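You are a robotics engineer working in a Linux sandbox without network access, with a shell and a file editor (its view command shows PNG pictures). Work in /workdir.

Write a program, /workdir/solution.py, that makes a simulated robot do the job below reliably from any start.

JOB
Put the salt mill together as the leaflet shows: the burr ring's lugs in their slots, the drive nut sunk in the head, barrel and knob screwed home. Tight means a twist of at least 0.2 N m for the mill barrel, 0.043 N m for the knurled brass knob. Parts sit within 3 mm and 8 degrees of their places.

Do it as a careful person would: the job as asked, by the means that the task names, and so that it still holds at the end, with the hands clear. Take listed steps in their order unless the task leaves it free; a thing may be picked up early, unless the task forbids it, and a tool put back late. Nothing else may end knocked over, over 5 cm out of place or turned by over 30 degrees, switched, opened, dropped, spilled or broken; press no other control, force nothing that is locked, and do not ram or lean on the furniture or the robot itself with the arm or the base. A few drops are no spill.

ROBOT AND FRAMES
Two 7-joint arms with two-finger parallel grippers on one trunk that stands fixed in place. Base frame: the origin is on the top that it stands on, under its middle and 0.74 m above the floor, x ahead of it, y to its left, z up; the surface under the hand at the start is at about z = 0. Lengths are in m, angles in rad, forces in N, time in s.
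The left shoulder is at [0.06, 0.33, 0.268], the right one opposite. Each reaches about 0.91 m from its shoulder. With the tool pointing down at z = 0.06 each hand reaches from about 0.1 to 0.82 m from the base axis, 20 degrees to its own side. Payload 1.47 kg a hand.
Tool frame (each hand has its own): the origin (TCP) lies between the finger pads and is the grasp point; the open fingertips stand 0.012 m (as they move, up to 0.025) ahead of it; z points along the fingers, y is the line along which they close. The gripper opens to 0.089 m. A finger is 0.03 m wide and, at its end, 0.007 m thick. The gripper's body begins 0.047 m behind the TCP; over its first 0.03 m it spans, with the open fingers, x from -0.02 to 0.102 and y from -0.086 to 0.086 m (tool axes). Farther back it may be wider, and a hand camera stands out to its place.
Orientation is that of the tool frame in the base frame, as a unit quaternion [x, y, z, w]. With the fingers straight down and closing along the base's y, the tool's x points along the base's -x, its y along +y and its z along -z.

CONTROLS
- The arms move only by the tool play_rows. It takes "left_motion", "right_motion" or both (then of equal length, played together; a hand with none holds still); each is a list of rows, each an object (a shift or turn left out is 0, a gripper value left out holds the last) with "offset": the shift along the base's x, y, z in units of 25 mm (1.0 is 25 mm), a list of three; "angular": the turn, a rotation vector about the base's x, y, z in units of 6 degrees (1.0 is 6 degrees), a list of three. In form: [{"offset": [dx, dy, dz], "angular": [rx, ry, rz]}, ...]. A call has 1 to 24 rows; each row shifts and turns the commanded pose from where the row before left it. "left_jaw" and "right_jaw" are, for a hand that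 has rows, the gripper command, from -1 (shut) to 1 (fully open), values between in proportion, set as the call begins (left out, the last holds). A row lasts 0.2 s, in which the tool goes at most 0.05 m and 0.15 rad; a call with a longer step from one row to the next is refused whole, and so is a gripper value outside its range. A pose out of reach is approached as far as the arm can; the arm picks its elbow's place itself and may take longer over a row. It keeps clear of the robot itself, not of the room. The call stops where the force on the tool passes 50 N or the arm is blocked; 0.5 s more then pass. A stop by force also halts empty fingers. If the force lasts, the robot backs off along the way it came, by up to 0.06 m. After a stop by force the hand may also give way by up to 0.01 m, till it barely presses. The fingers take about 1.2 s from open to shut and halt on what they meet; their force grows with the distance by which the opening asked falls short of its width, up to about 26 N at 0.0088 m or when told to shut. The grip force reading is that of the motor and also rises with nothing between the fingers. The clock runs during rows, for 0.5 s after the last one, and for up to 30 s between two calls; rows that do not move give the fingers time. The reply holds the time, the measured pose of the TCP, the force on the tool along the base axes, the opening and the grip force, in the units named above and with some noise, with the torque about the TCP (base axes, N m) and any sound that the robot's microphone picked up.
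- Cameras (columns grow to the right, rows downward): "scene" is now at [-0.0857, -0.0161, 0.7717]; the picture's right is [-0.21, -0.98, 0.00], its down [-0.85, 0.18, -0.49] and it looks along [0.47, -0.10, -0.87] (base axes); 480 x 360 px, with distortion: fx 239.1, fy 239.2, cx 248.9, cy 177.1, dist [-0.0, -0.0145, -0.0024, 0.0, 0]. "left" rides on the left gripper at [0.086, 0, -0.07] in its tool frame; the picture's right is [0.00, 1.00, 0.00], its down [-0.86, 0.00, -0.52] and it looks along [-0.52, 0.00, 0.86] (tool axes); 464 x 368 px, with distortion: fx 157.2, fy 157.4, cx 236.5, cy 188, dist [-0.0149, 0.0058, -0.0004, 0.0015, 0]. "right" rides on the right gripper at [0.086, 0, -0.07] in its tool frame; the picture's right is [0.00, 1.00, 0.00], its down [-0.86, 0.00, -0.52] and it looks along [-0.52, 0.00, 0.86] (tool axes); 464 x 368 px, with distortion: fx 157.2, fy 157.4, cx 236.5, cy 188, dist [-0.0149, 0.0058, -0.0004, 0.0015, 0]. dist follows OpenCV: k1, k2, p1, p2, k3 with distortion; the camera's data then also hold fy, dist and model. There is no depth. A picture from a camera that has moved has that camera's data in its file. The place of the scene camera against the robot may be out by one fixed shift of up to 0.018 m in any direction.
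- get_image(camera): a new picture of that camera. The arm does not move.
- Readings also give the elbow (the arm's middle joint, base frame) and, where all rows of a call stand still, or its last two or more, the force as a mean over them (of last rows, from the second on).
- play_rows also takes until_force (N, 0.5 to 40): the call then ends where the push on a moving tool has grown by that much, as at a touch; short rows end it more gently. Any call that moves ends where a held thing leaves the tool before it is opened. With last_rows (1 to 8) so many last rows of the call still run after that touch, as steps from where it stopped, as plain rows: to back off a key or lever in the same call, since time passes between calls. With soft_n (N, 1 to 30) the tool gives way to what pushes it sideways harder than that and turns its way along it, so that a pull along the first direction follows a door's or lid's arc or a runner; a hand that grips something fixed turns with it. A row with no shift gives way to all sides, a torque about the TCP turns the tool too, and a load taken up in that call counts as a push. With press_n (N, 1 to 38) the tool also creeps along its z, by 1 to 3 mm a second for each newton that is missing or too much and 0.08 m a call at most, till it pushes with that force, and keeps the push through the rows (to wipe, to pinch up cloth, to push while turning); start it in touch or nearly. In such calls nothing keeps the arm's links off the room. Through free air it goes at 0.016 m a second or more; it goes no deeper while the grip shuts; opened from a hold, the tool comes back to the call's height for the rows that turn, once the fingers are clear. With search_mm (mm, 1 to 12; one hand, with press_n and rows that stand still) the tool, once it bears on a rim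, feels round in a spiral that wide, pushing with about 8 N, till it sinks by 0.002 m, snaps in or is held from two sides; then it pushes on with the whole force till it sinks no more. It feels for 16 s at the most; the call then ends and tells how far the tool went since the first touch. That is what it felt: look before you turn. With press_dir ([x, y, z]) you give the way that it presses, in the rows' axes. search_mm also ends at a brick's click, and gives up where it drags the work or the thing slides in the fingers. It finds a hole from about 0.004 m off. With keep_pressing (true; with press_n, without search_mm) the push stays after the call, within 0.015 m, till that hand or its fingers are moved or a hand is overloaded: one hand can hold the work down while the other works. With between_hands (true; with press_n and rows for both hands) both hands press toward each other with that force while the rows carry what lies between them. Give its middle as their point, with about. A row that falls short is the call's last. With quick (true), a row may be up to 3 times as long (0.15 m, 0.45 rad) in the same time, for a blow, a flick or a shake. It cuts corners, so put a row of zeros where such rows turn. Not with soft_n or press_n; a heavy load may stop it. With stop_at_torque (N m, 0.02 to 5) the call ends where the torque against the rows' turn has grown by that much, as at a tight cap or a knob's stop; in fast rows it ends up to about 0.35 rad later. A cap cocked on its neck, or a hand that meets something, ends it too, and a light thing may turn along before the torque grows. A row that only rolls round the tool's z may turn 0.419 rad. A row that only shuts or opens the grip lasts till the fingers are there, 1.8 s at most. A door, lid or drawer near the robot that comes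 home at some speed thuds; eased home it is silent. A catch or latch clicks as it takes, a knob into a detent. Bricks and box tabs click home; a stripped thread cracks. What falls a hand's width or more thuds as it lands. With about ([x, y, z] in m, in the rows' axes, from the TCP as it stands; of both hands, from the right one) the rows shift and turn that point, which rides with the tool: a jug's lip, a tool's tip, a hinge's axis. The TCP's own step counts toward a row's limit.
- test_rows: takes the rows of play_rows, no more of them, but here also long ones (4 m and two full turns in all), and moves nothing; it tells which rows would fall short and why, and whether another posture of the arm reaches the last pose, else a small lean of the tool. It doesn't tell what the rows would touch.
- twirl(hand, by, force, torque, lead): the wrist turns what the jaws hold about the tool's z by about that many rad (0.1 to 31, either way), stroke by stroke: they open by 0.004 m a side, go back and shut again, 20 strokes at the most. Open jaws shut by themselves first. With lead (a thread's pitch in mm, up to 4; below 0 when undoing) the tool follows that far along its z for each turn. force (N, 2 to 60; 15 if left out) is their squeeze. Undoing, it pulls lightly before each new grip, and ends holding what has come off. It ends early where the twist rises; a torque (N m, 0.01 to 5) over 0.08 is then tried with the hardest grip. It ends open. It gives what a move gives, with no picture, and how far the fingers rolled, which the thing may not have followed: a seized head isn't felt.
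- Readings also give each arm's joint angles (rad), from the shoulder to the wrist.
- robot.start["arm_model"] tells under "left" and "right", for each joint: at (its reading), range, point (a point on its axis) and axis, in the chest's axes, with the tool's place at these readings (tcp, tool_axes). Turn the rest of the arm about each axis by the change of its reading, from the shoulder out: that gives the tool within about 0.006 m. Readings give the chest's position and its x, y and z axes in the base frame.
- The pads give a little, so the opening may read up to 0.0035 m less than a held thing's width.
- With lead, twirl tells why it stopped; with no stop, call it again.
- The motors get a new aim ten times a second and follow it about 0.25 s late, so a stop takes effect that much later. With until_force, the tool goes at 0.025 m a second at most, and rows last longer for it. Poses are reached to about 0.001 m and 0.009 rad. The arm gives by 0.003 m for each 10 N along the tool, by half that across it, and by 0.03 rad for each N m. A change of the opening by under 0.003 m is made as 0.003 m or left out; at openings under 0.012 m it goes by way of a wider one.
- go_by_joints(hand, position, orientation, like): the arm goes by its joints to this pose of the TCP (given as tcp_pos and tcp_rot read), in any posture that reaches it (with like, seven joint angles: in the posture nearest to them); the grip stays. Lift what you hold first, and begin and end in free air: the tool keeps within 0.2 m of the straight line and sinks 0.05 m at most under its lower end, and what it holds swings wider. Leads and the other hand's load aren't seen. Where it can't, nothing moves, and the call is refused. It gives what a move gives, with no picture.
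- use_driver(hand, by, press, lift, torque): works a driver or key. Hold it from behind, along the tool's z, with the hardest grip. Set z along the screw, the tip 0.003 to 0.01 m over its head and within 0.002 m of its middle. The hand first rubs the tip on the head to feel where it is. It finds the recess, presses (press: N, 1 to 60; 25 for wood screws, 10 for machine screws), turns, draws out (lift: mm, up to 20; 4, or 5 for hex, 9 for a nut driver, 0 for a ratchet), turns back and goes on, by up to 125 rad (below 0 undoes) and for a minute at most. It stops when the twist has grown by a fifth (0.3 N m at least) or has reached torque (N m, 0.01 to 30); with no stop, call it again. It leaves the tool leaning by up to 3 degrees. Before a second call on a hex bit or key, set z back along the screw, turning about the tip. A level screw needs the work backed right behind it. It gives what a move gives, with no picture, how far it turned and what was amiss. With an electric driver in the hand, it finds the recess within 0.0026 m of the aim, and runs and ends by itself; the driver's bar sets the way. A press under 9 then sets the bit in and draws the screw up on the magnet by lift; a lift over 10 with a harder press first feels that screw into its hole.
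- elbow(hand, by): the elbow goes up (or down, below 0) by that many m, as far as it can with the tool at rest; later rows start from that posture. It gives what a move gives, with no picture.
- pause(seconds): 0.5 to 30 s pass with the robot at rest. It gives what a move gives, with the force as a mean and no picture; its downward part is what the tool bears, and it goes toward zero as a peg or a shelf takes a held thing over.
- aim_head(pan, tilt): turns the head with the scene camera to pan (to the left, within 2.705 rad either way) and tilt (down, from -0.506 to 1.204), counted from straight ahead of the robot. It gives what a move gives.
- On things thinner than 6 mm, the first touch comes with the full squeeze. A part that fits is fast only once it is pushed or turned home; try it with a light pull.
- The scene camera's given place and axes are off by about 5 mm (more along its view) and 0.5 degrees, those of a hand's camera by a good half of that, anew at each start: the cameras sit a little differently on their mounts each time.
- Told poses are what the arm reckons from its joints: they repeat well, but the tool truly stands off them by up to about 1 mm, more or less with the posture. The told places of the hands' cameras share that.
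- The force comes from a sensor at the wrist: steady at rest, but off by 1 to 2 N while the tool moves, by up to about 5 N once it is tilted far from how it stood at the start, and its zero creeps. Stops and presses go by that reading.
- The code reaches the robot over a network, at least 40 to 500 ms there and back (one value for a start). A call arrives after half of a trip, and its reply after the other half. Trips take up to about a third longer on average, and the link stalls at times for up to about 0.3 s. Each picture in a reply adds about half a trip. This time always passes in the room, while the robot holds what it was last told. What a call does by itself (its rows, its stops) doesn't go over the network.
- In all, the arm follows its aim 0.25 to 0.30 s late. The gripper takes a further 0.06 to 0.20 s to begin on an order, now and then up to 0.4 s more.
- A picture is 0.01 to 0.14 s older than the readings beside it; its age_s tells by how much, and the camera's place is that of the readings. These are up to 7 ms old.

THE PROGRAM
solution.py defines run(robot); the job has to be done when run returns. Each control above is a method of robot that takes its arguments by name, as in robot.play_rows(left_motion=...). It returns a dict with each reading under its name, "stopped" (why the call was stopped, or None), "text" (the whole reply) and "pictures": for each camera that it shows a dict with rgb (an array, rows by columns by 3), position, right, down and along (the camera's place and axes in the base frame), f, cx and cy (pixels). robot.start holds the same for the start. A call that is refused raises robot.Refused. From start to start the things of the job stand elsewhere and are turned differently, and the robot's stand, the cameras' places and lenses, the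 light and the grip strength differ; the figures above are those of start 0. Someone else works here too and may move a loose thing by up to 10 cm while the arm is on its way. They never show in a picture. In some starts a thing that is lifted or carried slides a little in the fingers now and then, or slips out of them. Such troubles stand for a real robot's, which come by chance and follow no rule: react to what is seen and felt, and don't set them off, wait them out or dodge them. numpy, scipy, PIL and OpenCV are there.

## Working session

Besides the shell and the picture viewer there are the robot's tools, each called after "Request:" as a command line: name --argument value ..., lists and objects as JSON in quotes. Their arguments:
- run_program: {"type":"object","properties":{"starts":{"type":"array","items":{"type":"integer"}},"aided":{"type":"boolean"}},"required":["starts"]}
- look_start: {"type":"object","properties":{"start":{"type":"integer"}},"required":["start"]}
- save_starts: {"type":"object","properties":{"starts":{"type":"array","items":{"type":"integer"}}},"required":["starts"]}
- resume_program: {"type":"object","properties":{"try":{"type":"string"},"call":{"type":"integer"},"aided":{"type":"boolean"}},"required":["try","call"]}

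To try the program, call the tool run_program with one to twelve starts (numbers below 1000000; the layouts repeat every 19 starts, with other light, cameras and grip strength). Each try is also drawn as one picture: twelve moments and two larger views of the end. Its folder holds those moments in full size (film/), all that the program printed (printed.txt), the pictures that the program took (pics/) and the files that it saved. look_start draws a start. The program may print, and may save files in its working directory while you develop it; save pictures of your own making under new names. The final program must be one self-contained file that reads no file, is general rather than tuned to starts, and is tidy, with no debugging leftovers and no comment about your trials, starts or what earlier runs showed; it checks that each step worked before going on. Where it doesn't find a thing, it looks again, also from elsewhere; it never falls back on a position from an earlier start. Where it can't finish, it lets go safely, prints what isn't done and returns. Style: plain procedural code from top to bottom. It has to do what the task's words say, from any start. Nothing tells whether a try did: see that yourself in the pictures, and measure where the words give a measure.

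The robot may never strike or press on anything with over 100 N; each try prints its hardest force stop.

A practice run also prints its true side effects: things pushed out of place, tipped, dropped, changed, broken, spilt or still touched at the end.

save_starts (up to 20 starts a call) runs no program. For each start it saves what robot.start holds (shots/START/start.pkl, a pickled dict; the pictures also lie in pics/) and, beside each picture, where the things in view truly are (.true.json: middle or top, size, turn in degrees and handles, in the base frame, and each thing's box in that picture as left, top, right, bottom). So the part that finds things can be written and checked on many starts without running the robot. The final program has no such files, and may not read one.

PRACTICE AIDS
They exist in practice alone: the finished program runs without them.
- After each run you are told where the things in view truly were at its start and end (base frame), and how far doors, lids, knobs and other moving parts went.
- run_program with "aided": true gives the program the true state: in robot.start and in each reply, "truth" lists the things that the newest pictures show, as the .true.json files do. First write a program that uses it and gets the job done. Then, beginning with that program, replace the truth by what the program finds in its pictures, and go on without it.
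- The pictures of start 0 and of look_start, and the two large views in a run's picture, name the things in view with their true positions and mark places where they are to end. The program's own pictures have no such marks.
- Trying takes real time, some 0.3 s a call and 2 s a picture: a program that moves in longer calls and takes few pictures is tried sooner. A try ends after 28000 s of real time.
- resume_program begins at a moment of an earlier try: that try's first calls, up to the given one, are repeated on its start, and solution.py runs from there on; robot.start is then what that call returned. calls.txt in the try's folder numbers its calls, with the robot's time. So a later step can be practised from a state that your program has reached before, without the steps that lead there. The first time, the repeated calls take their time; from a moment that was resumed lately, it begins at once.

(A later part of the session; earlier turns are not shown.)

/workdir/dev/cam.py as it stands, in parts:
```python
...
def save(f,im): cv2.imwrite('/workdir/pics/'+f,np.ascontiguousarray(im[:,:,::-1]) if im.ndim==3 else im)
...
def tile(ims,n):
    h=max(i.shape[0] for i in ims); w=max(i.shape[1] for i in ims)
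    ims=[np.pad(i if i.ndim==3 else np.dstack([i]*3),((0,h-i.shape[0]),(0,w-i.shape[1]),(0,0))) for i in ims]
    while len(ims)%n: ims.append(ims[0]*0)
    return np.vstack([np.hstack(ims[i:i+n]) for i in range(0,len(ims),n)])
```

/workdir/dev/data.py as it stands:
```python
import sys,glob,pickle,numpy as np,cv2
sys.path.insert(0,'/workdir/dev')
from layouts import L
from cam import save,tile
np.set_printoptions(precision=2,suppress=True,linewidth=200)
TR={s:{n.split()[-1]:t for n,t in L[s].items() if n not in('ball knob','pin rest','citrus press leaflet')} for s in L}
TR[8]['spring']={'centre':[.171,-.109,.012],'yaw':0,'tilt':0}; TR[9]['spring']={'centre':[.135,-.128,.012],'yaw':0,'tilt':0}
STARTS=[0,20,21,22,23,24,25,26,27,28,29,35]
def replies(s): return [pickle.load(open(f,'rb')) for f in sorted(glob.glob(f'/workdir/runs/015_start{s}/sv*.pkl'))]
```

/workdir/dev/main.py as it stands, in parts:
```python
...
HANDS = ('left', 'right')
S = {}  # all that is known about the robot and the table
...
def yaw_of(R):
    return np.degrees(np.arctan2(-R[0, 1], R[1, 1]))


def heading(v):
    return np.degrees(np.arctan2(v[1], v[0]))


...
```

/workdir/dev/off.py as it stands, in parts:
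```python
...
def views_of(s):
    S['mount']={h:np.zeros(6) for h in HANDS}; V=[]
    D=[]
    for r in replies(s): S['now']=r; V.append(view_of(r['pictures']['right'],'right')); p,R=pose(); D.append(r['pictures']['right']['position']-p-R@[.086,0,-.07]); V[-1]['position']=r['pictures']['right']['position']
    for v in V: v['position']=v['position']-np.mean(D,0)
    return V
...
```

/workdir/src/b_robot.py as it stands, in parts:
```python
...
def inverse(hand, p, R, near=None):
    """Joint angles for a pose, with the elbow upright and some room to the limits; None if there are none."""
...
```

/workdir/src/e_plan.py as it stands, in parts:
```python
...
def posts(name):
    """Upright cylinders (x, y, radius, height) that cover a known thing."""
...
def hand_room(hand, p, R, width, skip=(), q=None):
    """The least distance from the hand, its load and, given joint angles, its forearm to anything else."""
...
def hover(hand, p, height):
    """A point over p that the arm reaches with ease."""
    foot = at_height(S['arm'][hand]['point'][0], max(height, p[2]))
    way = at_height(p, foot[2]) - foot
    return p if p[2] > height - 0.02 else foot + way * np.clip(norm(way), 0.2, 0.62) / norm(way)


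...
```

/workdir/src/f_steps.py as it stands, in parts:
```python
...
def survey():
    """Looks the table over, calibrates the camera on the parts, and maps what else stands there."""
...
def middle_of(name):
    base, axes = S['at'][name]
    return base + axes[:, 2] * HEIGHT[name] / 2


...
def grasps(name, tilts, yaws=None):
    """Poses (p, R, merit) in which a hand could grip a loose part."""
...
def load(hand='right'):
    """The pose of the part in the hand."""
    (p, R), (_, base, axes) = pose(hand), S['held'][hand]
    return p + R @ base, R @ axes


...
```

```bash
cd /workdir && cat src/d_find.py src/e_plan.py
```

```text
# ---------------------------------------------------------------- finding things

CELL = 2 * MM
GRID = np.stack(np.meshgrid(np.arange(-0.04, 0.72, CELL), np.arange(-0.76, 0.44, CELL), [0.0], indexing='ij'), -1)[:, :, 0]

# material, the heights at which it is looked for, and its inner and outer radius there, all in mm
LOOK = {'barrel': ('brown', (15, 92), 14, 24), 'head': ('brown', (22,), 0, 27), 'foot': ('brass', (18,), 0, 28),
        'band': ('brass', (6,), 22, 26), 'ring': ('white', (28,), 7, 16), 'bush': ('dark', (16,), 0, 17),
        'knob': ('brass', (13,), 0, 9.5), 'spindle': ('white', (27,), 0, 9), 'nut': ('steel', (14,), 0, 10),
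        'spring': ('steel', (6, 11), 0, 5.5)}


def table_colour(views):
    patch = GRID[90:230:3, 230:450:3]
    return np.median(np.vstack([sample(v['colour'], project(v, patch))[sample(v['free'], project(v, patch)) > 0.99]
                                for v in views]), 0)


def likeness(view, material):
    """For each pixel, from 0 to 1, how much it looks like the material, judged against the table's wood."""
    light, warm, red = np.moveaxis(view['colour'] - S['wood'], 2, 0)
    grey = [-warm / 0.4, 3 - abs(red) / 0.04]
    terms = {'brass': [warm / 0.16, -red / 0.04, 4 + red / 0.04], 'brown': [red / 0.06, 5 - red / 0.04, -light / 0.3],
             'white': grey + [light / 0.3], 'dark': grey + [-light / 0.35], 'steel': grey + [2.5 + light / 0.3],
             'grey': grey, 'wood': [3 - abs(warm) / 0.1, 3 - abs(red - 0.007) / 0.016]}
    return np.clip(np.min(terms[material], 0), 0, 1).astype(np.float32)


def layer(views, material, z):
    """The views' mean likeness to a material over the table at one height: only what is at that height is sharp."""
    total, weights = 0, 0.02
    for view in views:
        pixels = project(view, GRID + z * UP)
        weight = sample(view['free'], pixels) * (0.3 / norm(GRID - view['position'])) ** 4
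        total, weights = total + weight * sample(likeness(view, material), pixels), weights + weight
    return (total / weights).astype(np.float32)


def spread(image, mask):
    return cv2.filter2D(image, -1, (mask / mask.sum()).astype(np.float32))


def round_scores(views, name):
    """For each place on the table, how much it looks as if this part stood there."""
    material, heights, inner, outer = LOOK[name]
    x, y = np.mgrid[-20:21, -20:21] * CELL / MM
    r = np.hypot(x, y)
    rim = abs(r - max(outer + 7, 17)) < 4
    sides = [rim & (abs(wrapped(heading([x, y]) - a)) < 23) for a in range(0, 360, 30)]
    scores = []
    for z in heights:
        image = layer(views, material, z * MM)
        beside = [spread(image, side) for side in sides]
        scores.append(spread(image, (r >= inner) & (r <= outer)) - (np.mean if outer > 20 else np.max)(beside, 0))
    return np.min(scores, 0)


def lying(direction):
    return about_z(direction) @ turned([0, np.pi / 2, 0])


def guesses(views, name, spot):
    """The poses that a part seen at this spot may have."""
    if name == 'spindle':
        def shaft(direction):
            lines = np.dstack(np.meshgrid(np.arange(20, 140, 3), [-8, 0, 8], [27])) * MM @ about_z(direction).T
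            return sample(steel, project(views[0], spot + lines)).mean(1) @ [-1, 2, -1]
        steel = likeness(views[0], 'steel')
        direction = max(range(360), key=shaft)
        return [(spot + about_z(a) @ [-0.011, 0, 0.027], lying(a)) for a in direction + np.arange(-2, 2.1, 0.5)]
    upright = [(spot, np.eye(3))]
    if name == 'spring' and len(views) == 1:
        return upright + [(spot + about_z(a) @ [-HEIGHT[name] / 2, 0, RADIUS[name]], lying(a)) for a in range(0, 180, 6)]
    return upright


def recognise(views, name, known):
    """The pose in which these views show a part, away from the known things, or None."""
    scores = round_scores(views, name)
    for x, y, radius, _ in (post for other in known for post in posts(other)):
        scores[norm(GRID[..., :2] - [x, y]) < radius + 3 * MM] = 0
    best, found = 0.2, None
    for _ in range(4):
        spot, score = GRID.reshape(-1, 3)[scores.argmax()], scores.max()
        if score < 0.2:
            break
        scores[norm(GRID - spot) < 0.02] = 0
        near = sorted((v for v in views if in_view(v, spot + 0.02 * UP, 0.015)), key=lambda v: norm(v['position'] - spot))[:3]
        for base, axes in guesses(near, name, spot) if near else []:
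            bases, supports = zip(*(fit(view, name, base, axes, max(RADIUS[name] / 3, 4 * MM)) for view in near))
            quality = np.mean(supports) * score ** 0.3
            dbg('cand', name, spot, score, supports)
            if quality > best:
                best, found = quality, (np.median(bases, 0), axes)
    return found


def height_map(views):
    """An upper bound on the height of what stands at each place: rays that end on bare wood pass only free air."""
    cells = GRID[::3, ::3]
    bare = []
    for view in views:
        wood = ndimage.binary_opening((likeness(view, 'wood') * view['free']) > 0.3, iterations=2)
        labels, _ = ndimage.label(wood)
        bare.append(np.uint8(wood & (np.bincount(labels.ravel())[labels] > 3000)))
    filled, heights = True, 0
    for z in np.arange(0.005, 0.28, 0.01):
        for view, mask in zip(views, bare):
            filled = filled & (sample(mask, project(view, cells + z * UP), cv2.INTER_NEAREST) == 0)
        heights = heights + 0.01 * filled
    return heights


# ---------------------------------------------------------------- keeping clear

def posts(name):
    """Upright cylinders (x, y, radius, height) that cover a known thing."""
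    base, axes = S['at'][name]
    if name == 'mill':
        return [(*base[:2], RADIUS[part], SEAT[part] + HEIGHT[part]) for part in S['done']]
    if name == 'rest':
        return [(*(base + k * axes[:, 2])[:2], 0.024, 0.028) for k in np.linspace(-0.05, 0.13, 10)]
    if abs(axes[2, 2]) > 0.7:
        return [(*base[:2], RADIUS[name] + (0.005 if name == 'ring' else 0), HEIGHT[name])]
    return [(*(base + k * axes[:, 2])[:2], RADIUS[name], base[2] + RADIUS[name]) for k in np.arange(0, HEIGHT[name], 0.008)]


def room(balls, skip=()):
    """How far each ball (x, y, z, radius) stays from everything on the table."""
    cells = (balls[:, :3] - GRID[0, 0]) / [3 * CELL, 3 * CELL, 0.01]
    gaps = ndimage.map_coordinates(S['distance'], cells.T, order=1, mode='nearest') - CELL
    for x, y, radius, height in (post for name in S['at'] if name not in skip for post in posts(name)):
        gaps = np.minimum(gaps, np.hypot(np.maximum(norm(balls[:, :2] - [x, y]) - radius, 0),
                                         np.maximum(balls[:, 2] - height, 0)))
    return gaps - balls[:, 3]


def hand_room(hand, p, R, width, skip=(), q=None):
    """The least distance from the hand, its load and, given joint angles, its forearm to anything else."""
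    gap, end = width / 2 / MM, finger_end(width) / MM
    half = [(x, gap + y, end - z, r) for x in (-11, 0, 11) for y, z, r in ((3.5, 4, 4.5), (4.5, 15, 5.5), (6, 28, 7))]
    half += [(0, gap + 13, end - 45, 15), (0, gap + 28, end - 60, 14), (0, gap / 2 + 48, -72, 16), (0, 33, -69, 23),
             (0, 11, -69, 23), (0, 22, -100, 32), (-40, 12, -100, 20), (88, 8, -82, 22)]
    balls = np.array(half + [(x, -y, z, r) for x, y, z, r in half] + [(52, 0, -90, 18), (0, 0, -140, 43), (0, 0, -190, 47)]) * MM
    if S['held'][hand]:
        name, base, axes = S['held'][hand]
        rims = [about_z(a) @ [RADIUS[name], 0, z] for a in range(0, 360, 45) for z in np.linspace(0, HEIGHT[name], 4)]
        balls = np.vstack([balls, np.c_[base + rims @ axes.T, np.zeros(len(rims))]])
    balls[:, :3] = p + balls[:, :3] @ R.T
    if q is not None:
        elbow, wrist, _, flange = forward(hand, q)[2][3:]
        balls = np.vstack([balls, np.c_[[flange, wrist, (2 * wrist + elbow) / 3, elbow], [0.055] * 4]])
    bulky = balls[balls[:, 3] > 0.01]
    return min(room(balls, skip).min(), (bulky[:, 2] - bulky[:, 3]).min(), GRID[-1, 0, 0] - (bulky[:, 0] + bulky[:, 3]).max())


def hover(hand, p, height):
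    """A point over p that the arm reaches with ease."""
    foot = at_height(S['arm'][hand]['point'][0], max(height, p[2]))
    way = at_height(p, foot[2]) - foot
    return p if p[2] > height - 0.02 else foot + way * np.clip(norm(way), 0.2, 0.62) / norm(way)


def swing(hand, p, R, q):
    reply = call('go_by_joints', hand=hand, position=list(p), orientation=list(Rotation.from_matrix(R).as_quat()), like=list(q))
    S['aim'][hand] = pose(hand) if reply['stopped'] else (p, R)
    if reply['stopped']:
        raise RuntimeError(reply['stopped'])


def travel(hand, p, R, q):
    """Takes the hand to a pose: straight if that way is free, else up, across by the joints, and down."""
    start, axes = S['aim'][hand]
    if norm(turn_of(R @ axes.T)) < 1 and norm(p - start) < 0.25:
        path = straight((start, axes), (p, R), 0.012)
        gaps = [hand_room(hand, *step, opening(hand)) for step in [(start, axes)] + path]
        if min(gaps) > min(0.015, 0.8 * gaps[0], 0.8 * gaps[-1]) and 'every row' in tested([(p, R)], hand):
            follow(straight((start, axes), (p, R), 0.035), hand)
            return
    best = None
    for height in (0.17, 0.21, 0.25, 0.29, 0.33, 0.37):
        up, over = hover(hand, start, height), hover(hand, p, height)
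        first, last = inverse(hand, up, axes, joints(hand)), inverse(hand, over, R, q)
        if first is not None and last is not None:
            gap = min(hand_room(hand, *forward(hand, k)[:2], opening(hand), q=k) for k in np.linspace(first, last, 25))
            if best is None or gap > best[0]:
                best = gap, up, over, last
            if gap > 0.03:
                break
    if best is None or best[0] < 0.005:
        raise RuntimeError('there is no free way for the arm')
    move_to(best[1], hand)
    swing(hand, best[2], R, best[3])
    move_to(p, hand)


def ranked(hand, options, width, skip):
    """The usable ones of some poses (p, R, merit), best first, each with its joint angles."""
    usable = []
    for p, R, merit in options:
        if hand_room(hand, p, R, width, skip) < 2 * MM:
            continue
        q = inverse(hand, p, R)
        if q is None or inverse(hand, hover(hand, p, 0.25), R, q) is None:
            continue
        gap = min(hand_room(hand, p, R, width, skip, q),
                  *(hand_room(hand, k, R, width, skip) for k in np.linspace(p + 0.03 * UP, hover(hand, p, 0.25), 4)))
        limits = S['arm'][hand]['range']
        cramped = np.maximum(0.3 - np.minimum(q - limits[:, 0], limits[:, 1] - q), 0).sum() + max(0.4 - abs(q[5]), 0)
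        if gap > 2 * MM:
            usable.append((merit + 2 * np.log(min(gap / 0.025, 1)) - 0.15 * q[6] ** 2 - 0.1 * q[4] ** 2 - 4 * cramped, p, R, q))
    return sorted(usable, key=lambda option: -option[0])


def approach(hand, usable, offset):
    """Stands the hand off the best pose that the robot truly reaches, and gives that pose."""
    for _, p, R, q in usable[:12]:
        if 'no clear posture' in tested([(p, R)], hand):
            continue
        try:
            travel(hand, p + offset(R), R, q)
        except S['robot'].Refused:
            continue
        if 'every row' in tested([(p, R)], hand):
            return p, R
    raise RuntimeError('no pose for the %s hand is free' % hand)


def park(hand):
    side = 1 if hand == 'left' else -1
    p, R = at_height(S['arm'][hand]['point'][0], 0.36) + [0, side * 0.27, 0], tool(-90 * side)
    move_to(hover(hand, S['aim'][hand][0], 0.3), hand)
    swing(hand, p, R, inverse(hand, p, R))


def free_spots(name, middle, wanted):
    """Places between the arms, best first: near the middle, and with the wanted room to everything else."""
    spots = GRID[::5, ::5].reshape(-1, 3)
    spots = spots[(abs(spots[:, 0] - 0.31) < 0.135) & (abs(spots[:, 1] + 0.03) < 0.21)]
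    spots = spots[np.all([norm(spots - S['arm'][hand]['point'][0]) > 0.25 for hand in HANDS], 0)]
    merits = spot_merits(spots, name, middle, wanted)
    return spots[np.argsort(-merits)]


def spot_merits(spots, name, middle, wanted):
    low, high = (room(np.c_[spots + z * UP, 0 * spots[:, 0]], [name]) for z in (0.005, 0.12))
    return np.minimum(low, wanted) + np.minimum(low, 0.05) + 0.5 * np.minimum(high, 0.14) - 0.15 * norm(spots[:, :2] - middle)
```

```bash
cd /workdir && cat src/f_steps.py dev/debug.py
```

```text
# ---------------------------------------------------------------- looking

# Places of the right hand's camera (x, y, z) and the tool's yaw for an overview of the table.
SURVEY = [(0.36, -0.30, 0.26, 90), (0.36, -0.53, 0.26, 240), (0.20, -0.54, 0.26, 60), (0.56, -0.56, 0.35, 180),
          (0.56, -0.33, 0.35, 180), (0.56, -0.10, 0.35, 180), (0.56, 0.15, 0.35, 200), (0.36, 0.17, 0.27, 270),
          (0.36, -0.07, 0.26, 0), (0.19, 0.06, 0.26, 290), (0.17, -0.13, 0.26, 30), (0.23, -0.30, 0.26, 330)]


def overview(stations, lowest=0.0):
    move_to(hover('right', S['aim']['right'][0], 0.26))
    for x, y, z, yaw in stations:
        R = tool(yaw, -15)
        p = np.array([x, y, max(z, lowest)]) - R @ CAMERA
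        try:
            swing('right', p, R, inverse('right', p, R))
        except S['robot'].Refused:
            continue
        yield take_view()


def survey():
    """Looks the table over, calibrates the camera on the parts, and maps what else stands there."""
    views = list(overview(SURVEY))
    S['wood'] = table_colour(views)
    for name in LOOK:
        if name == 'spindle':
            places = {part: base for part, (base, _) in S['at'].items()}
            for reach in (0.008, 0.0025):
                places = calibrate(views, places, reach)
            S['at'] = {part: (base, np.eye(3)) for part, base in places.items()}
        note(name, recognise(views, name, S['at']))
    small = ndimage.binary_dilation(layer(views, 'grey', 0.02)[::3, ::3] > 0.5, iterations=1)
    heights = np.maximum(height_map(views), 0.03 * small)
    for x, y, radius, _ in (post for name in S['at'] for post in posts(name)):
        heights[(norm(GRID[::3, ::3, :2] - [x, y]) < radius + 0.015) & (heights < 0.2)] = 0
    air = np.arange(0, 0.6, 0.01) > np.where(heights > 0, heights + MM, -1)[..., None]
    S['distance'] = ndimage.distance_transform_edt(air, [3 * CELL, 3 * CELL, 0.01])


def note(name, found):
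    S['at'].pop(name, None)
    if found:
        S['at'][name] = found
        if name == 'spindle':
            S['at']['rest'] = found


def look_down(point, yaw):
    """A view from as straight over a point as the right hand can get."""
    foot = at_height(S['arm']['right']['point'][0], point[2])
    options = []
    for distance, farthest in ((0.13, 0.74), (0.17, 0.7), (0.23, 0.66), (0.3, 0.6)):
        eye = foot + (point - foot) * min(1, farthest / norm(point - foot)) + distance * UP
        options += [(eye - tool(yaw + a) @ CAMERA, tool(yaw + a), -abs(a) / 60 - 25 * distance) for a in range(-180, 180, 30)]
    approach('right', ranked('right', options, opening(), ()), lambda R: 0)
    return take_view()


def middle_of(name):
    base, axes = S['at'][name]
    return base + axes[:, 2] * HEIGHT[name] / 2


def search(name, near):
    """Looks for a part from one place after the other till it is seen."""
    for view in overview(sorted(SURVEY, key=lambda station: norm(station[:2] - near[:2])), 0.35):
        note(name, recognise([view], name, [other for other in S['at'] if other not in (name, 'rest')]))
        if name in S['at']:
            return
    raise RuntimeError('the %s is nowhere to be seen' % name)


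def measure(name):
    """Finds a loose part's exact pose from straight above."""
    spot = pose()[0]
    for _ in range(5):
        if name not in S['at']:
            search(name, spot)
        spot = middle_of(name)
        yaw = heading(spot - S['arm']['right']['point'][0]) + 180
        view = look_down(at_height(spot, posts(name)[0][3]), yaw)
        note(name, recognise([view], name, [other for other in S['at'] if other not in (name, 'rest')]))
        if name in S['at'] and norm((middle_of(name) - spot)[:2]) < 0.015:
            if name in MARKS:
                S['at'][name] = S['at'][name][0], fit_turn([view], name, S['at'][name][0])
            return
    raise RuntimeError('the %s could not be made out' % name)


def measure_mill():
    """Finds the mill's axis from straight above, by the part that was put on last."""
    base, axes = S['at']['mill']
    name = [part for part in S['done'] if part in ('foot', 'barrel', 'bush', 'head')][-1]
    view = look_down(at_height(base, SEAT[name] + HEIGHT[name]), heading(base - S['arm']['right']['point'][0]) + 180)
    found, support = fit(view, name, base + SEAT[name] * UP, np.eye(3), 0.008)
    dbg('mill', name, found, support, view)
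    S['at']['mill'] = at_height(found, 0), fit_turn([view], name, found) if S['done'] == ['foot'] else axes


# ---------------------------------------------------------------- taking and putting down

def grasps(name, tilts, yaws=None):
    """Poses (p, R, merit) in which a hand could grip a loose part."""
    base, axes = S['at'][name]
    width, height = GRIP[name]
    if axes[2, 2] > 0.7:
        point, depth = base + height * UP, 0
        if yaws is None:
            yaws = heading(axes[:, 0]) + (np.arange(30, 360, 60) if name == 'nut' else np.arange(0, 360, 15))
        choices = [(yaw, tilt, -abs(tilt - tilts[0]) / 15) for yaw in yaws for tilt in tilts]
    else:
        point, depth = base + height * axes[:, 2], 0.008
        choices = [(heading(axes[:, 2]) + (180 if tilt > 0 else 0), tilt, -abs(tilt + 38) / 40) for tilt in (-45, -38, -28, -18, 15, 25)]
    options = []
    for yaw, tilt, merit in choices:
        R = tool(yaw, tilt)
        p = point - R @ [0.008 * np.sign(tilt) * (name != 'spindle'), 0, finger_end(width) - depth]
        corner = p + R @ [0.015 * np.sign(tilt), 0, finger_end(width)]
        options.append((p + max(0.0015 - corner[2], 0) * UP, R, merit))
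    return options


def usable_grasps(hand, name, tilts, yaws=None):
    return ranked(hand, grasps(name, tilts, yaws), GRIP[name][0] + 0.016, [name] + ['rest'] * (name == 'spindle'))


def take(hand, name, usable):
    """Grips a loose part and lifts it clear."""
    width = GRIP[name][0]
    base, axes = S['at'][name]
    set_jaws(width + 0.016, hand)
    p, R = approach(hand, usable, lambda R: 0.04 * UP)
    found, support = fit(take_view(hand), name, base, axes, 0.008)
    dbg('pre', name, found - base, support)
    if norm(found - base) > (0.003 if hand == 'right' else 0.008) or support < 0.15:
        raise RuntimeError('the %s is no longer where it was' % name)
    if move_to(p, hand, 0.005, until_force=5) and pose(hand)[0][2] > p[2] + 0.002:
        raise RuntimeError('the fingers met something on their way to the %s' % name)
    set_jaws(0, hand)
    if abs(opening(hand) - width) > 0.004:
        set_jaws(width + 0.016, hand)
        raise RuntimeError('the grip on the %s failed' % name)
    p, R = pose(hand)
    del S['at'][name]
    if axes[2, 2] < 0.7:
        axes = about_z(wrapped(yaw_of(R) - heading(axes[:, 2]), 180)) @ axes
    S['held'][hand] = name, (base - p) @ R * [1, 0, 1], R.T @ axes
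    dbg('held', hand, take_view(hand))
    move_by(0.04 * UP, hand, 0.01)


def load(hand='right'):
    """The pose of the part in the hand."""
    (p, R), (_, base, axes) = pose(hand), S['held'][hand]
    return p + R @ base, R @ axes


def settings(hand, spot, yaws=range(0, 360, 15)):
    """Poses (p, R, merit) in which the hand holds its part upright with the underside on the spot."""
    _, base, axes = S['held'][hand]
    tilt = np.degrees(np.arctan2(-axes[0, 2], -axes[2, 2]))
    tilt = tilt if abs(tilt) > 1 else 0
    return [(spot - tool(yaw, tilt) @ base, tool(yaw, tilt), 0) for yaw in yaws]


def let_go(hand='right'):
    S['held'][hand] = None
    set_jaws(opening(hand) + 0.014, hand)
    move_by(-0.045 * S['aim'][hand][1][:, 2], hand, 0.015)


def put_down(hand, spots):
    """Stands the part in the hand on the first of these spots that the hand can get at."""
    name = S['held'][hand][0]
    usable = []
    for spot in spots[:60:3]:
        usable = usable or ranked(hand, settings(hand, spot), opening(hand) + 0.014, ())
    p, _ = approach(hand, usable, lambda R: 0.02 * UP)
    move_to(p - 0.003 * UP, hand, 0.0025, until_force=4)
    base, axes = load(hand)
    S['at'][name] = at_height(base, 0), about_z(heading(axes[:, 0]))
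    let_go(hand)


def fetch(name):
    """Moves a part that cannot be gripped as the job needs to a free spot, with whichever hand gets at it."""
    hand = 'right' if usable_grasps('right', name, (0, 20, 35)) else 'left'
    if hand == 'left':
        park('right')
    take(hand, name, usable_grasps(hand, name, (0, 20, 35, -20, -35)))
    put_down(hand, free_spots(name, BUILD_SPOT, 0.09))
    if hand == 'left':
        park('left')


def ring_yaws(tilt):
    """The tool's yaws for gripping the ring from which its lugs can be brought to the foot's slots."""
    spot, slots = S['at']['mill']
    offset = heading(S['at']['ring'][1][:, 0]) - heading(slots[:, 0])
    options = [(spot + 0.034 * UP - tool(yaw, tilt) @ [0.008, 0, 0.024], tool(yaw, tilt), 0) for yaw in range(0, 360, 15)]
    usable = ranked('right', options, 0.05, ['mill'])
    return [yaw_of(R) + offset + a for merit, _, R, _ in usable if merit > usable[0][0] - 1.5 for a in (0, 180)]


def pick_up(name):
    """Gets a part into the right hand, held the way its step needs: leaning where the spindle has to pass the palm."""
    for _ in range(3):
        measure(name)
        tilts = (38,) if name in ('spring', 'ring') else (0, 20, 35) if name == 'foot' else (0,)
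        usable = usable_grasps('right', name, tilts, ring_yaws(38) if name == 'ring' else None)
        if usable:
            return take('right', name, usable)
        if name == 'spindle':
            measure('barrel')
        fetch('barrel' if name == 'spindle' else name)
    raise RuntimeError('the %s cannot be gripped' % name)


# ---------------------------------------------------------------- the steps

BUILD_SPOT = (0.30, -0.06)


def above_seat():
    return load()[0][2] - SEAT[S['held']['right'][0]]


def feel_down(step=0.002):
    """Lowers the part in the hand till it meets something, and tells how far it is above its seat."""
    move_by(-(above_seat() + 0.003) * UP, step=step, until_force=3)
    return above_seat()


def press(newtons):
    """Pushes down with this force and gives way to the side."""
    for _ in range(4):
        way = (force() - S['unloaded'] - newtons * UP) * [0.4, 0.4, 0.5] * MM
        if norm(way) < MM:
            break
        move_by(way * min(1, 0.008 / norm(way)), step=0.003)


def thread_on(name, slack):
    """Brings the part in the hand over the mill and lowers it to within slack of its seat, feeling round if it sticks."""
    spot, slots = S['at']['mill']
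    yaws = range(0, 360, 15)
    if name == 'ring':
        yaws = yaw_of(pose()[1]) + heading(slots[:, 0]) - heading(load()[1][:, 0]) + np.array([0, 180])
    if name == 'nut':
        yaws = heading(spot - S['arm']['right']['point'][0]) + np.array([220, 240])
    top = max(post[3] for post in posts('mill'))
    usable = ranked('right', settings('right', spot + SEAT[name] * UP, yaws), opening() + 0.014, ['mill'])
    approach('right', usable, lambda R: (top + 0.015 - SEAT[name]) * UP)
    dbg('over', take_view())
    S['unloaded'] = force()
    centre = S['aim']['right'][0]
    tries = [about_z(a) @ [r, 0, 0] for r, n in ((0, 1), (0.0013, 6), (0.0026, 10)) for a in np.arange(n) * 360 / n]
    lowest, left = feel_down(), list(tries)
    while lowest > slack:
        if not left:
            raise RuntimeError('the %s sticks %.0f mm above its seat' % (name, lowest / MM))
        move_to(at_height(centre + left.pop(0), S['aim']['right'][0][2] + 0.003), step=0.003)
        height = feel_down()
        if height < lowest - 0.002:
            left = list(tries)
        lowest = min(lowest, height)


def regrip(width, rise=0.0):
    """Opens, turns the wrist back for a new clockwise stroke, and shuts again."""
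    held, S['held']['right'] = S['held']['right'], None
    set_jaws(width + 0.011)
    twist(-np.degrees(joints()[6] + 2.7), 22, -rise)
    S['unloaded'] = force()
    set_jaws(0)
    if abs(opening() - width) > 0.004:
        raise RuntimeError('the grip on the %s failed' % held[0])
    S['held']['right'] = held


def torque():
    return np.mean([call('pause', seconds=0.5)['right_moment'][2] for _ in range(4)])


def set_foot():
    measure('foot')
    here, best = S['at']['foot'][0], free_spots('foot', BUILD_SPOT, 0.09)
    stay, go = spot_merits(np.array([here, best[0]]), 'foot', BUILD_SPOT, 0.09)
    if stay < go - 0.01 or norm(best - here).min() > 0.01:
        pick_up('foot')
        put_down('right', free_spots('foot', BUILD_SPOT, 0.09))
    S['at']['mill'] = S['at'].pop('foot')


def seat_ring():
    """Turns the ring to and fro on the foot's collar till its lugs sink into the slots."""
    for angle in (8, -16, 24, -32, 44, -56):
        if above_seat() < 0.004:
            return
        move_by(-0.0015 * UP)
        twist(angle, 2, centre=load()[0])
        feel_down()
    raise RuntimeError("the ring's lugs do not find their slots")


def screw_barrel():
    """Screws the barrel home. It is pressed down meanwhile, so that the foot grips the table."""
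    for _ in range(7):
        regrip(GRIP['barrel'][0], 0.0015)
        idle = S['now']['right_moment'][2]
        press(9)
        if twist(270, 10, 0.0015, stop_at_torque=0.12):
            press(20)
            twist(30, 2)
            reached = torque() - idle
            dbg('torque', reached, above_seat())
            press(0)
            if reached > 0.25 and above_seat() < 0.001:
                return
        press(0)
    raise RuntimeError('the barrel does not get tight')


def sink_nut():
    """Turns the nut under a light push till it drops onto the spindle's square and then into the head."""
    for _ in range(10):
        if above_seat() < 0.002:
            return
        if joints()[6] > 1.8:
            twist(-200, 10)
        press(4)
        twist(50, 3)
        feel_down()
    raise RuntimeError('the nut does not sink into the head')


def screw_knob():
    """Runs the knob down till the head turns with it, then tightens it while the left hand holds the head."""
    width = GRIP['knob'][0]
    for _ in range(10):
        regrip(width)
        twist(300, 20, 0.001)
        S['aim']['right'] = at_height(S['aim']['right'][0], pose()[0][2]), S['aim']['right'][1]
    if above_seat() > 0.002:
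        raise RuntimeError('the knob does not run down its thread')
    p = S['aim']['right'][0]
    held = S['held']['right']
    twist(-150, 22) if False else None
    let_go()
    park('right')
    spot = S['at']['mill'][0] + 0.124 * UP
    set_jaws(0.085, 'left')
    options = [(spot - 0.008 * tool(yaw, tilt)[:, 2], tool(yaw, tilt), -abs(tilt - 75) / 10) for yaw in range(0, 360, 10) for tilt in (65, 75)]
    hold, R = approach('left', ranked('left', options, 0.085, ['mill']), lambda R: -0.03 * R[:, 2] + 0.07 * UP)
    move_to(hold, 'left', 0.02)
    set_jaws(0, 'left')
    measure_mill()
    R = S['aim']['right'][1]
    p = at_height(S['at']['mill'][0], p[2])
    travel('right', p + 0.04 * UP, R, inverse('right', p, R))
    move_to(p, step=0.005, until_force=4)
    twist(-40, 22)
    idle = torque()
    set_jaws(0)
    S['held']['right'] = held
    for _ in range(40):
        twist(3, 2)
        reached = torque() - idle
        dbg('torque', reached, S['now'].get('heard'))
        if reached > KNOB_TORQUE:
            break
    let_go()
    park('right')
    set_jaws(0.085, 'left')
    move_by(0.08 * UP, 'left')
    park('left')


KNOB_TORQUE = 0.075


def assemble(name):
    if name == 'foot':
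        return set_foot()
    pick_up(name)
    thread_on(name, {'ring': 0.018, 'barrel': 0.007, 'nut': 0.013, 'knob': 0.008}.get(name, 0.0022))
    if name == 'knob':
        return screw_knob()
    if name == 'ring':
        seat_ring()
    if name == 'barrel':
        screw_barrel()
    if name == 'nut':
        sink_nut()
    let_go()


def run(robot):
    S.update(robot=robot, now=robot.start, at={}, done=[], held=dict.fromkeys(HANDS), mount={hand: np.zeros(6) for hand in HANDS},
             arm={hand: {key: np.array(value, float) for key, value in robot.start['arm_model'][hand].items()} for hand in HANDS})
    S['aim'] = {hand: pose(hand) for hand in HANDS}
    park('left')
    survey()
    for name in PROFILE:
        for _ in range(3):
            try:
                assemble(name)
                break
            except RuntimeError as trouble:
                print('%s: %s' % (name, trouble))
                dbg('trouble', str(trouble), take_view())
                if any(S['held'].values()) or name not in S['at']:
                    return
                move_by(0.03 * UP)
                park('left')
        else:
            return
        S['done'].append(name)
        measure_mill()
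    park('right')
    print('done')

# ================= development only
import pickle,time,traceback
np.set_printoptions(precision=2,suppress=True,linewidth=250,legacy='1.25')
LOG=open('log.txt','w'); D={'n':0,'T':{}}
def log(*a): print(*a,file=LOG,flush=True)
_call=call
def call(control,**a):
    import sys
    f=sys._getframe(1); st=[]
    while f and f.f_code.co_name!='run': st.append(f.f_code.co_name); f=f.f_back
    st=[x for x in st[::-1] if x not in('assemble','follow','move_to','take_view','<listcomp>')]
    try: r=_call(control,**a)
    except Exception as e: log('REFUSED',control,'/'.join(st),e); raise
    D['n']+=1
    for t in r.get('truth') or []:
        if t['name'] not in('ball knob','pin rest'): D['T'][t['name'].split()[-1]]=t
    h=a.get('hand') or ('left' if 'left_motion' in a else 'right')
    if control=='get_image':
        keep={k:S.get(k) for k in('at','done','held','mount','wood')}
        pickle.dump({**S['now'],**r,'S':keep,'T':dict(D['T'])},open('%04d_%d_%s.pkl'%(D['n'],len(S['done']),st[-2] if st[-1:]==['look_down'] else st[-1] if st else 'x'),'wb'))
    elif control=='test_rows':
        if 'every row' not in r['text']: log(' ',D['n'],'test',r['text'][:200].replace('\n',' '))
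    elif control!='pause':
        p,R=pose(h); x=[l[:140] for l in r['text'].split('\n') if not l.startswith(('left_','right_','time','chest','head pan','right joints','left joints','truth','stops so'))]
        x=['TOUCH' if 'as much as was asked' in l else l for l in x]
        log(' ',D['n'],'t%.0f'%r['time'],h[0],'/'.join(st[-3:]),np.round(p*1000,1),'y%.0f t%.0f'%(yaw_of(R),np.degrees(np.arctan2(-R[2,0],-R[2,2]))),'F',*r[h+'_wrist_force'],'Mz',r[h+'_moment'][2],'w%.1f'%(opening(h)*1000),'q3 %.1f q7 %.1f'%tuple(joints(h)[[2,6]]),'up%.1f'%(above_seat()*1000) if S['held']['right'] else '',*x)
    return r
def tru(n):
    t=D['T'].get(n); return t and (np.array(t['centre'][:2])*1000,t['yaw'],t['tilt'],round(t['foot_top_z'][0]*1000))
def dbg(k,*a):
    if k=='cand':
        if a[0] not in('spindle','spring'): log('  cand',a[0],a[1][:2]*1000,'%.2f'%a[2],np.array(a[3]))
    elif k=='mill':
        n=S['done'][-1]; f,s=fit(a[3],n,at_height(a[1],SEAT[n]),np.eye(3),.003)
        log('MILL',a[0],a[1]*1000,'%.2f'%a[2],'true',tru(a[0]),'|',n,f[:2]*1000,'%.2f'%s,tru(n),'spindle',tru('spindle'),'slots %.0f'%heading(S['at']['mill'][1][:,0]))
    elif k=='pre': log('PRE',a[0],middle_of(a[0])*1000,'yaw %.0f'%heading(S['at'][a[0]][1][:,0 if S['at'][a[0]][1][2,2]>.7 else 2]),'true',tru(a[0]),'oblique',a[1]@pose()[1]*1000,'%.2f'%a[2])
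    elif k=='held':
        b,A=load(a[0]); n=S['held'][a[0]][0]; f,s=fit(a[1],n,b,A,.003); log('HELD',n,(f-b)@pose(a[0])[1]*1000,'%.2f'%s)
    elif k=='over':
        b,A=load(); n=S['held']['right'][0]; f,s=fit(a[0],n,b,A,.003); m=[p for p in S['done'] if p in('foot','barrel','head')][-1]; c=S['at']['mill'][0]+SEAT[m]*UP; g,t=fit(a[0],m,c,np.eye(3),.003)
        log('OVER',n,b*1000,(f-b)@pose()[1]*1000,'%.2f'%s,'true',tru(n),'mill',(g-c)@pose()[1]*1000,'%.2f'%t)
    elif k=='trouble': log('TROUBLE',a[0],{n:tru(n) for n in PROFILE})
    else: log(k.upper(),*a)
```

View /workdir/start0/pics/000_scene.png

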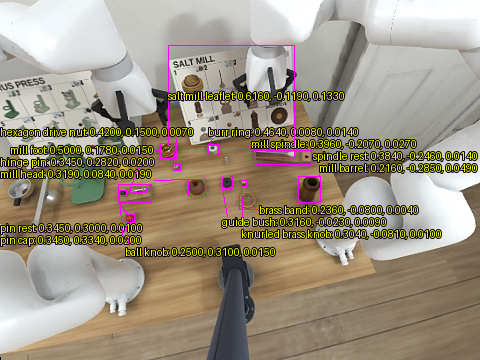

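```bash
cd /workdir && cat dev/off.py dev/plan_test.py dev/layouts.py dev/sheet.py; ls pics runs; python3 - <<'E'
import json
d=json.load(open('shots/2/pics/000_scene.true.json')) if __import__('os').path.exists('shots/2/pics/000_scene.true.json') else None
print(d)
E
ls shots/2 shots/2/pics
```

```text
import sys; sys.path.insert(0,'/workdir/dev')
from data import *
import time,os
for f in ('a_head','p_parts','b_robot','c_vision','d_find','e_plan','f_steps'): exec(compile(open(f'/workdir/src/{f}.py').read(),f,'exec'))
def views_of(s):
    S['mount']={h:np.zeros(6) for h in HANDS}; V=[]
    D=[]
    for r in replies(s): S['now']=r; V.append(view_of(r['pictures']['right'],'right')); p,R=pose(); D.append(r['pictures']['right']['position']-p-R@[.086,0,-.07]); V[-1]['position']=r['pictures']['right']['position']
    for v in V: v['position']=v['position']-np.mean(D,0)
    return V
def truth(s,n): return at_height(TR[s%19][n]['centre'],0)
def overlay(v,n,b,A=np.eye(3),size=200,half=None):
    P,T=outline(n,b,A,camera(v)[0]); uv=project(v,P); c=(uv.min(0)+uv.max(0))/2; h=half or np.ptp(uv,axis=0).max()*.6+4; k=size/2/h
    im=cv2.warpAffine(v['rgb'],np.array([[k,0,size/2-k*c[0]],[0,k,size/2-k*c[1]]]),(size,size),flags=cv2.INTER_CUBIC)
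    for u in ((uv-c)*k+size/2).round().astype(int):
        if 0<=u.min() and u.max()<size: im[u[1],u[0]]=(0,255,255)
    return im
def dbg(*a): pass
exec(open('/workdir/dev/off.py').read())
st=pickle.load(open('/workdir/shots/0/start.pkl','rb'))
for s in map(int,sys.argv[1:]):
    S.update(at={},done=[],held=dict.fromkeys(HANDS),arm={h:{k:np.array(v,float) for k,v in st['arm_model'][h].items()} for h in HANDS})
    V=views_of(s); overview=lambda *a:V; t=time.time(); survey()
    print(s,'%.0fs'%(time.time()-t),{n:(round(norm((middle_of(n)-truth(s,n))[:2])*1000) if n in S['at'] else None) for n in PROFILE if n not in S['at'] or norm((middle_of(n)-truth(s,n))[:2])>.002},end=' ')
    if s%19==2: S['at']['spring']=(truth(s,'spring')+about_z(18)@[-.012,0,.0057],lying(18))
    for n in ('ring','nut'): S['at'][n]=S['at'][n][0],about_z(TR[s%19][n]['yaw'])
    spot=free_spots('foot',BUILD_SPOT,.09)[0]; print('spot',spot[:2],'room %.0f'%(room(np.r_[spot,0][None],['foot'])[0]*1000),end=': ')
    for n in PROFILE:
        tilts=(38,) if n in('spring','ring') else (0,20,35) if n=='foot' else (0,)
        u=usable_grasps('right',n,tilts,ring_yaws(38) if n=='ring' else None)
        if not u: print(n,'FETCH',len(usable_grasps('right',n,(0,20,35))),len(usable_grasps('left',n,(0,20,35))),end=' | '); del S['at'][n]
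        else:
            m,p,R,q=u[0]; b,A=S['at'].pop(n); S['held']['right']=n,(b-p)@R,R.T@A
            w=ranked('right',settings('right',spot+SEAT[n]*UP),GRIP[n][0]+.014,['mill']); S['held']['right']=None
            if m<-.8 or not w or w[0][0]<-.8: print(n,'%.1f(%d) t%.0f'%(m,len(u),np.degrees(np.arctan2(-R[2,0],-R[2,2]))),'-> %.1f(%d)'%(w[0][0],len(w)) if w else 'NOPLACE',end=' | ')
        S['at']['mill']=spot,np.eye(3); S['done'].append(n)
    o=[(spot+.124*UP-0.008*tool(y,t)[:,2],tool(y,t),-abs(t-75)/10) for y in range(0,360,10) for t in (65,75)]
    u=ranked('left',o,.085,['mill']); print('hold',len(u),u and ('%.1f y%.0f'%(u[0][0],yaw_of(u[0][2])),u[0][3]),'%.0fs'%(time.time()-t))
import json,glob,pickle,numpy as np,cv2
L={}
for s in range(19):
    d={}
    for c in ['scene','left','right']:
        for t in json.load(open(f'/workdir/shots/{s}/pics/000_{c}.true.json'))['things']:
            d[t['name']]=t
    L[s]=d
if __name__=='__main__':
    names=sorted({n for d in L.values() for n in d})
    print(names)
    N=['mill foot','mill spindle','spindle rest','mill spring','burr ring','brass band','guide bush','mill head','hexagon drive nut','mill barrel','knurled brass knob','salt mill leaflet']
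    for n in N:
        print(n,{(tuple(L[s][n]['size']),L[s][n]['tilt'],L[s][n]['centre'][2]) for s in L if n in L[s]})
        print('   ',' '.join(f"{s}:({L[s][n]['centre'][0]*1000:.0f},{L[s][n]['centre'][1]*1000:.0f}"+(f",{L[s][n]['yaw']:.0f}" if n in('mill spindle','spindle rest','salt mill leaflet') else '')+")" for s in L if n in L[s]))
    for n in names:
        if n not in N: print(n,{(tuple(L[s][n].get('centre',())),tuple(L[s][n].get('size',()))) for s in L if n in L[s]})
import sys,glob; sys.path.insert(0,'/workdir/dev')
from cam import *
D=sys.argv[1]; fs=sorted(glob.glob(D+'/*.pkl'))
if len(sys.argv)>2: fs=[f for f in fs if any(k in f.split('/')[-1] for k in sys.argv[2:])]
ims=[]
for f in fs:
    im=load(f)['rgb'][:300,80:400].copy(); cv2.putText(im,f.split('/')[-1][:-4],(2,12),0,.45,(0,255,255),1); ims.append(im)
save('v.png',tile(ims,min(5,len(ims))))
pics:
all_scene.png
grip.png
grip2.png
leaf_all.png
leaf_row0.png
leaf_row1.png
leaf_row2.png
sp.png
tops.png
v.png
v2.png

runs:
002_start1
003_start0
004_start0
005_start0
006_start0
007_start0
008_start16
008_start2
008_start7
008_start8
009_start0
010_start0
011_start0
012_start0
013_start0
014_start0
015_start0
015_start20
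015_start21
015_start22
015_start23
015_start24
015_start25
015_start26
015_start27
015_start28
015_start29
015_start35
{'time_s': 0.0, 'things': [{'name': 'mill foot', 'centre': [0.374, -0.038, 0.015], 'size': [0.058, 0.058, 0.03], 'yaw': -126.0, 'tilt': 0, 'foot_top_z': [0.0, 0.03], 'box': [207, 152, 223, 167]}, {'name': 'mill spindle', 'centre': [0.461, -0.154, 0.027], 'size': [0.02, 0.02, 0.163], 'yaw': -85.0, 'tilt': 90, 'foot_top_z': [0.017, 0.037], 'box': [217, 123, 255, 138]}, {'name': 'mill spring', 'centre': [0.421, 0.12, 0.006], 'size': [0.011, 0.011, 0.024], 'yaw': 18.0, 'tilt': 90, 'foot_top_z': [0.0, 0.011]}, {'name': 'burr ring', 'centre': [0.206, -0.091, 0.014], 'size': [0.041, 0.032, 0.028], 'yaw': 126.0, 'tilt': 0, 'foot_top_z': [0.0, 0.028], 'box': [237, 187, 246, 198]}, {'name': 'brass band', 'centre': [0.436, 0.078, 0.004], 'size': [0.053, 0.053, 0.008], 'yaw': 172.0, 'tilt': 0, 'foot_top_z': [0.0, 0.008], 'box': [176, 149, 190, 162]}, {'name': 'guide bush', 'centre': [0.317, 0.064, 0.009], 'size': [0.035, 0.035, 0.018], 'yaw': 93.0, 'tilt': 0, 'foot_top_z': [0.0, 0.018], 'box': [188, 174, 197, 184]}, {'name': 'mill head', 'centre': [0.297, -0.264, 0.019], 'size': [0.056, 0.056, 0.037], 'yaw': -119.0, 'tilt': 0, 'foot_top_z': [0.0, 0.037], 'box': [269, 151, 284, 166]}, {'name': 'hexagon drive nut', 'centre': [0.317, -0.114, 0.007], 'size': [0.019, 0.022, 0.014], 'yaw': 92.0, 'tilt': 0, 'foot_top_z': [0.0, 0.014], 'box': [235, 163, 241, 169]}, {'name': 'mill barrel', 'centre': [0.085, -0.116, 0.049], 'size': [0.056, 0.056, 0.097], 'yaw': 101.0, 'tilt': 0, 'foot_top_z': [0.0, 0.097], 'box': [252, 207, 270, 231]}, {'name': 'knurled brass knob', 'centre': [0.436, -0.359, 0.01], 'size': [0.021, 0.021, 0.02], 'yaw': -24.0, 'tilt': 0, 'foot_top_z': [0.0, 0.02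], 'box': [282, 122, 288, 128]}, {'name': 'hinge pin', 'centre': [0.345, 0.282, 0.02], 'size': [0.016, 0.016, 0.054], 'yaw': -79.0, 'tilt': 90, 'foot_top_z': [0.012, 0.028], 'box': [124, 186, 140, 192]}, {'name': 'pin rest', 'centre': [0.345, 0.3, 0.01], 'size': [0.11, 0.05, 0.02], 'yaw': -90.0, 'tilt': 0, 'foot_top_z': [0.0, 0.021], 'box': [112, 182, 145, 204]}, {'name': 'reamer cone', 'centre': [0.45, 0.335, 0.018], 'size': [0.069, 0.069, 0.036], 'yaw': -90.0, 'tilt': 0, 'foot_top_z': [0.0, 0.036], 'box': [107, 164, 126, 181]}, {'name': 'pin cap', 'centre': [0.345, 0.334, 0.02], 'size': [0.016, 0.016, 0.014], 'yaw': 67.0, 'tilt': 90, 'foot_top_z': [0.012, 0.028], 'box': [114, 191, 120, 197]}, {'name': 'salt mill leaflet', 'centre': [0.608, -0.125, 0.133], 'size': [0.42, 0.193, 0.265], 'yaw': -91.0, 'tilt': 0, 'foot_top_z': [0.0, 0.265], 'box': [146, 34, 273, 141]}, {'name': 'spindle rest', 'centre': [0.464, -0.195, 0.014], 'size': [0.205, 0.04, 0.028], 'yaw': -85.0, 'tilt': 0, 'foot_top_z': [0.0, 0.028], 'box': [222, 118, 271, 144]}]}
shots/2:
pics
start.pkl

shots/2/pics:
000_left.json
000_left.png
000_left.true.json
000_right.json
000_right.png
000_right.true.json
000_scene.json
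000_scene.png
000_scene.true.json
```

```bash
cd /workdir && cat dev/data.py && cat > dev/t1.py <<'E'
exec(open('/workdir/dev/off.py').read())
st=pickle.load(open('/workdir/shots/0/start.pkl','rb'))
ims=[]
for s in map(int,sys.argv[1:]):
    S.update(at={},done=[],held=dict.fromkeys(HANDS),arm={h:{k:np.array(v,float) for k,v in st['arm_model'][h].items()} for h in HANDS})
    V=views_of(s); overview=lambda *a:V; survey()
    pickle.dump({k:S[k] for k in ('at','distance','mount','wood','now')},open(f'/workdir/dev/S{s}.pkl','wb'))
    H=(S['distance']==0).sum(2)
    im=cv2.applyColorMap(np.uint8(np.clip(H*9,0,255)),cv2.COLORMAP_JET)[...,::-1].copy(); im[H==0]=255
    im=cv2.resize(im,None,fx=3,fy=3,interpolation=cv2.INTER_NEAREST)
    for n in S['at']:
        for x,y,r,h in posts(n): cv2.circle(im,(int((y+.76)/.002),int((x+.04)/.002)),int(r/.002),(0,0,0),1)
    ims.append(im[::-1,::-1])
    print(s,middle_of('spindle'),heading(S['at']['spindle'][1][:,2]))
    for p,R,m in grasps('spindle',(0,)):
        q=inverse('right',p,R)
        print('  ',p.round(3),round(yaw_of(R)),round(m,2),'room',round(hand_room('right',p,R,.021,['spindle','rest'])*1000), q is not None and (q.round(1),round(hand_room('right',p,R,.021,['spindle','rest'],q)*1000),inverse('right',hover('right',p,.25),R,q) is not None))
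save('v.png',tile(ims,2))
E
python3 dev/t1.py 21 25 22 28
```

```text
import sys,glob,pickle,numpy as np,cv2
sys.path.insert(0,'/workdir/dev')
from layouts import L
from cam import save,tile
np.set_printoptions(precision=2,suppress=True,linewidth=200)
TR={s:{n.split()[-1]:t for n,t in L[s].items() if n not in('ball knob','pin rest','citrus press leaflet')} for s in L}
TR[8]['spring']={'centre':[.171,-.109,.012],'yaw':0,'tilt':0}; TR[9]['spring']={'centre':[.135,-.128,.012],'yaw':0,'tilt':0}
STARTS=[0,20,21,22,23,24,25,26,27,28,29,35]
def replies(s): return [pickle.load(open(f,'rb')) for f in sorted(glob.glob(f'/workdir/runs/015_start{s}/sv*.pkl'))]
21 [ 0.46 -0.15  0.03] 94.0
   [ 0.46 -0.12  0.04] 94 -0.17 room -3 (array([ 0.8,  0.6,  0. ,  1.9, -0.6,  1.3,  2.6]), -3, True)
   [ 0.46 -0.12  0.04] 94 0.0 room -1 (array([ 0.7,  0.5,  0. ,  2. , -0.6,  1.2,  2.6]), -1, True)
   [ 0.46 -0.13  0.04] 94 -0.25 room 0 (array([ 0.6,  0.4,  0. ,  2.1, -0.5,  1. ,  2.5]), 0, True)
   [ 0.46 -0.13  0.04] 94 -0.5 room 1 (array([ 0.6,  0.3,  0. ,  2.2, -0.4,  0.8,  2.4]), 1, True)
   [ 0.46 -0.13  0.04] -86 -1.32 room 0 (array([ 0.5,  0.3,  0. ,  2.2, -0.3,  0.8, -0.8]), 0, True)
   [ 0.46 -0.13  0.04] -86 -1.57 room 1 (array([ 0.6,  0.4,  0. ,  2.1, -0.5,  0.9, -0.7]), 1, True)
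25 [ 0.48 -0.2   0.03] 84.5
   [ 0.48 -0.17  0.04] 84 -0.17 room -18 (array([ 0.6,  0.6,  0. ,  1.8, -0.6,  1.3,  2.6]), -18, True)
   [ 0.48 -0.18  0.04] 84 0.0 room -18 (array([ 0.6,  0.5,  0. ,  1.9, -0.5,  1.2,  2.6]), -18, True)
   [ 0.48 -0.18  0.04] 84 -0.25 room -17 (array([ 0.5,  0.4,  0. ,  2. , -0.5,  1. ,  2.5]), -17, True)
   [ 0.48 -0.18  0.04] 84 -0.5 room -15 (array([ 0.4,  0.3,  0. ,  2.2, -0.4,  0.8,  2.4]), -15, True)
   [ 0.48 -0.18  0.04] -96 -1.32 room -15 (array([ 0.4,  0.3,  0. ,  2.2, -0.3,  0.8, -0.8]), -15, True)
   [ 0.48 -0.18  0.04] -96 -1.57 room -16 (array([ 0.5,  0.4,  0. ,  2.1, -0.4,  1. , -0.7]), -16, True)
22 [ 0.46 -0.17  0.03] 90.0
   [ 0.46 -0.14  0.04] 90 -0.17 room 3 (array([ 0.7,  0.6,  0. ,  1.9, -0.6,  1.3,  2.6]), 3, True)
   [ 0.46 -0.14  0.04] 90 0.0 room 3 (array([ 0.7,  0.5,  0. ,  2. , -0.5,  1.2,  2.6]), 3, True)
   [ 0.46 -0.14  0.04] 90 -0.25 room 4 (array([ 0.6,  0.4,  0. ,  2.1, -0.5,  1. ,  2.5]), 4, True)
   [ 0.46 -0.14  0.04] 90 -0.5 room 4 (array([ 0.5,  0.3,  0. ,  2.2, -0.4,  0.8,  2.4]), 4, True)
   [ 0.46 -0.14  0.04] -90 -1.32 room 4 (array([ 0.5,  0.3,  0. ,  2.2, -0.3,  0.8, -0.8]), 4, True)
   [ 0.46 -0.14  0.04] -90 -1.57 room 4 (array([ 0.6,  0.4,  0. ,  2.1, -0.4,  0.9, -0.7]), 4, True)
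28 [ 0.44 -0.17  0.03] 80.5
   [ 0.44 -0.14  0.04] 80 -0.17 room -2 (array([ 0.7,  0.6,  0. ,  1.8, -0.5,  1.4,  2.7]), -2, True)
   [ 0.44 -0.14  0.04] 80 0.0 room 0 (array([ 0.7,  0.5,  0. ,  1.9, -0.4,  1.2,  2.7]), 0, True)
   [ 0.44 -0.14  0.04] 80 -0.25 room 2 (array([ 0.6,  0.4,  0. ,  2.1, -0.4,  1. ,  2.6]), 2, True)
   [ 0.44 -0.15  0.04] 80 -0.5 room 6 (array([ 0.6,  0.3,  0. ,  2.2, -0.3,  0.8,  2.5]), 6, True)
   [ 0.44 -0.15  0.04] -99 -1.32 room 6 (array([ 0.5,  0.3,  0. ,  2.3, -0.3,  0.8, -0.7]), 6, True)
   [ 0.44 -0.14  0.04] -99 -1.57 room 3 (array([ 0.6,  0.4,  0. ,  2.1, -0.4,  1. , -0.5]), 3, True)
```

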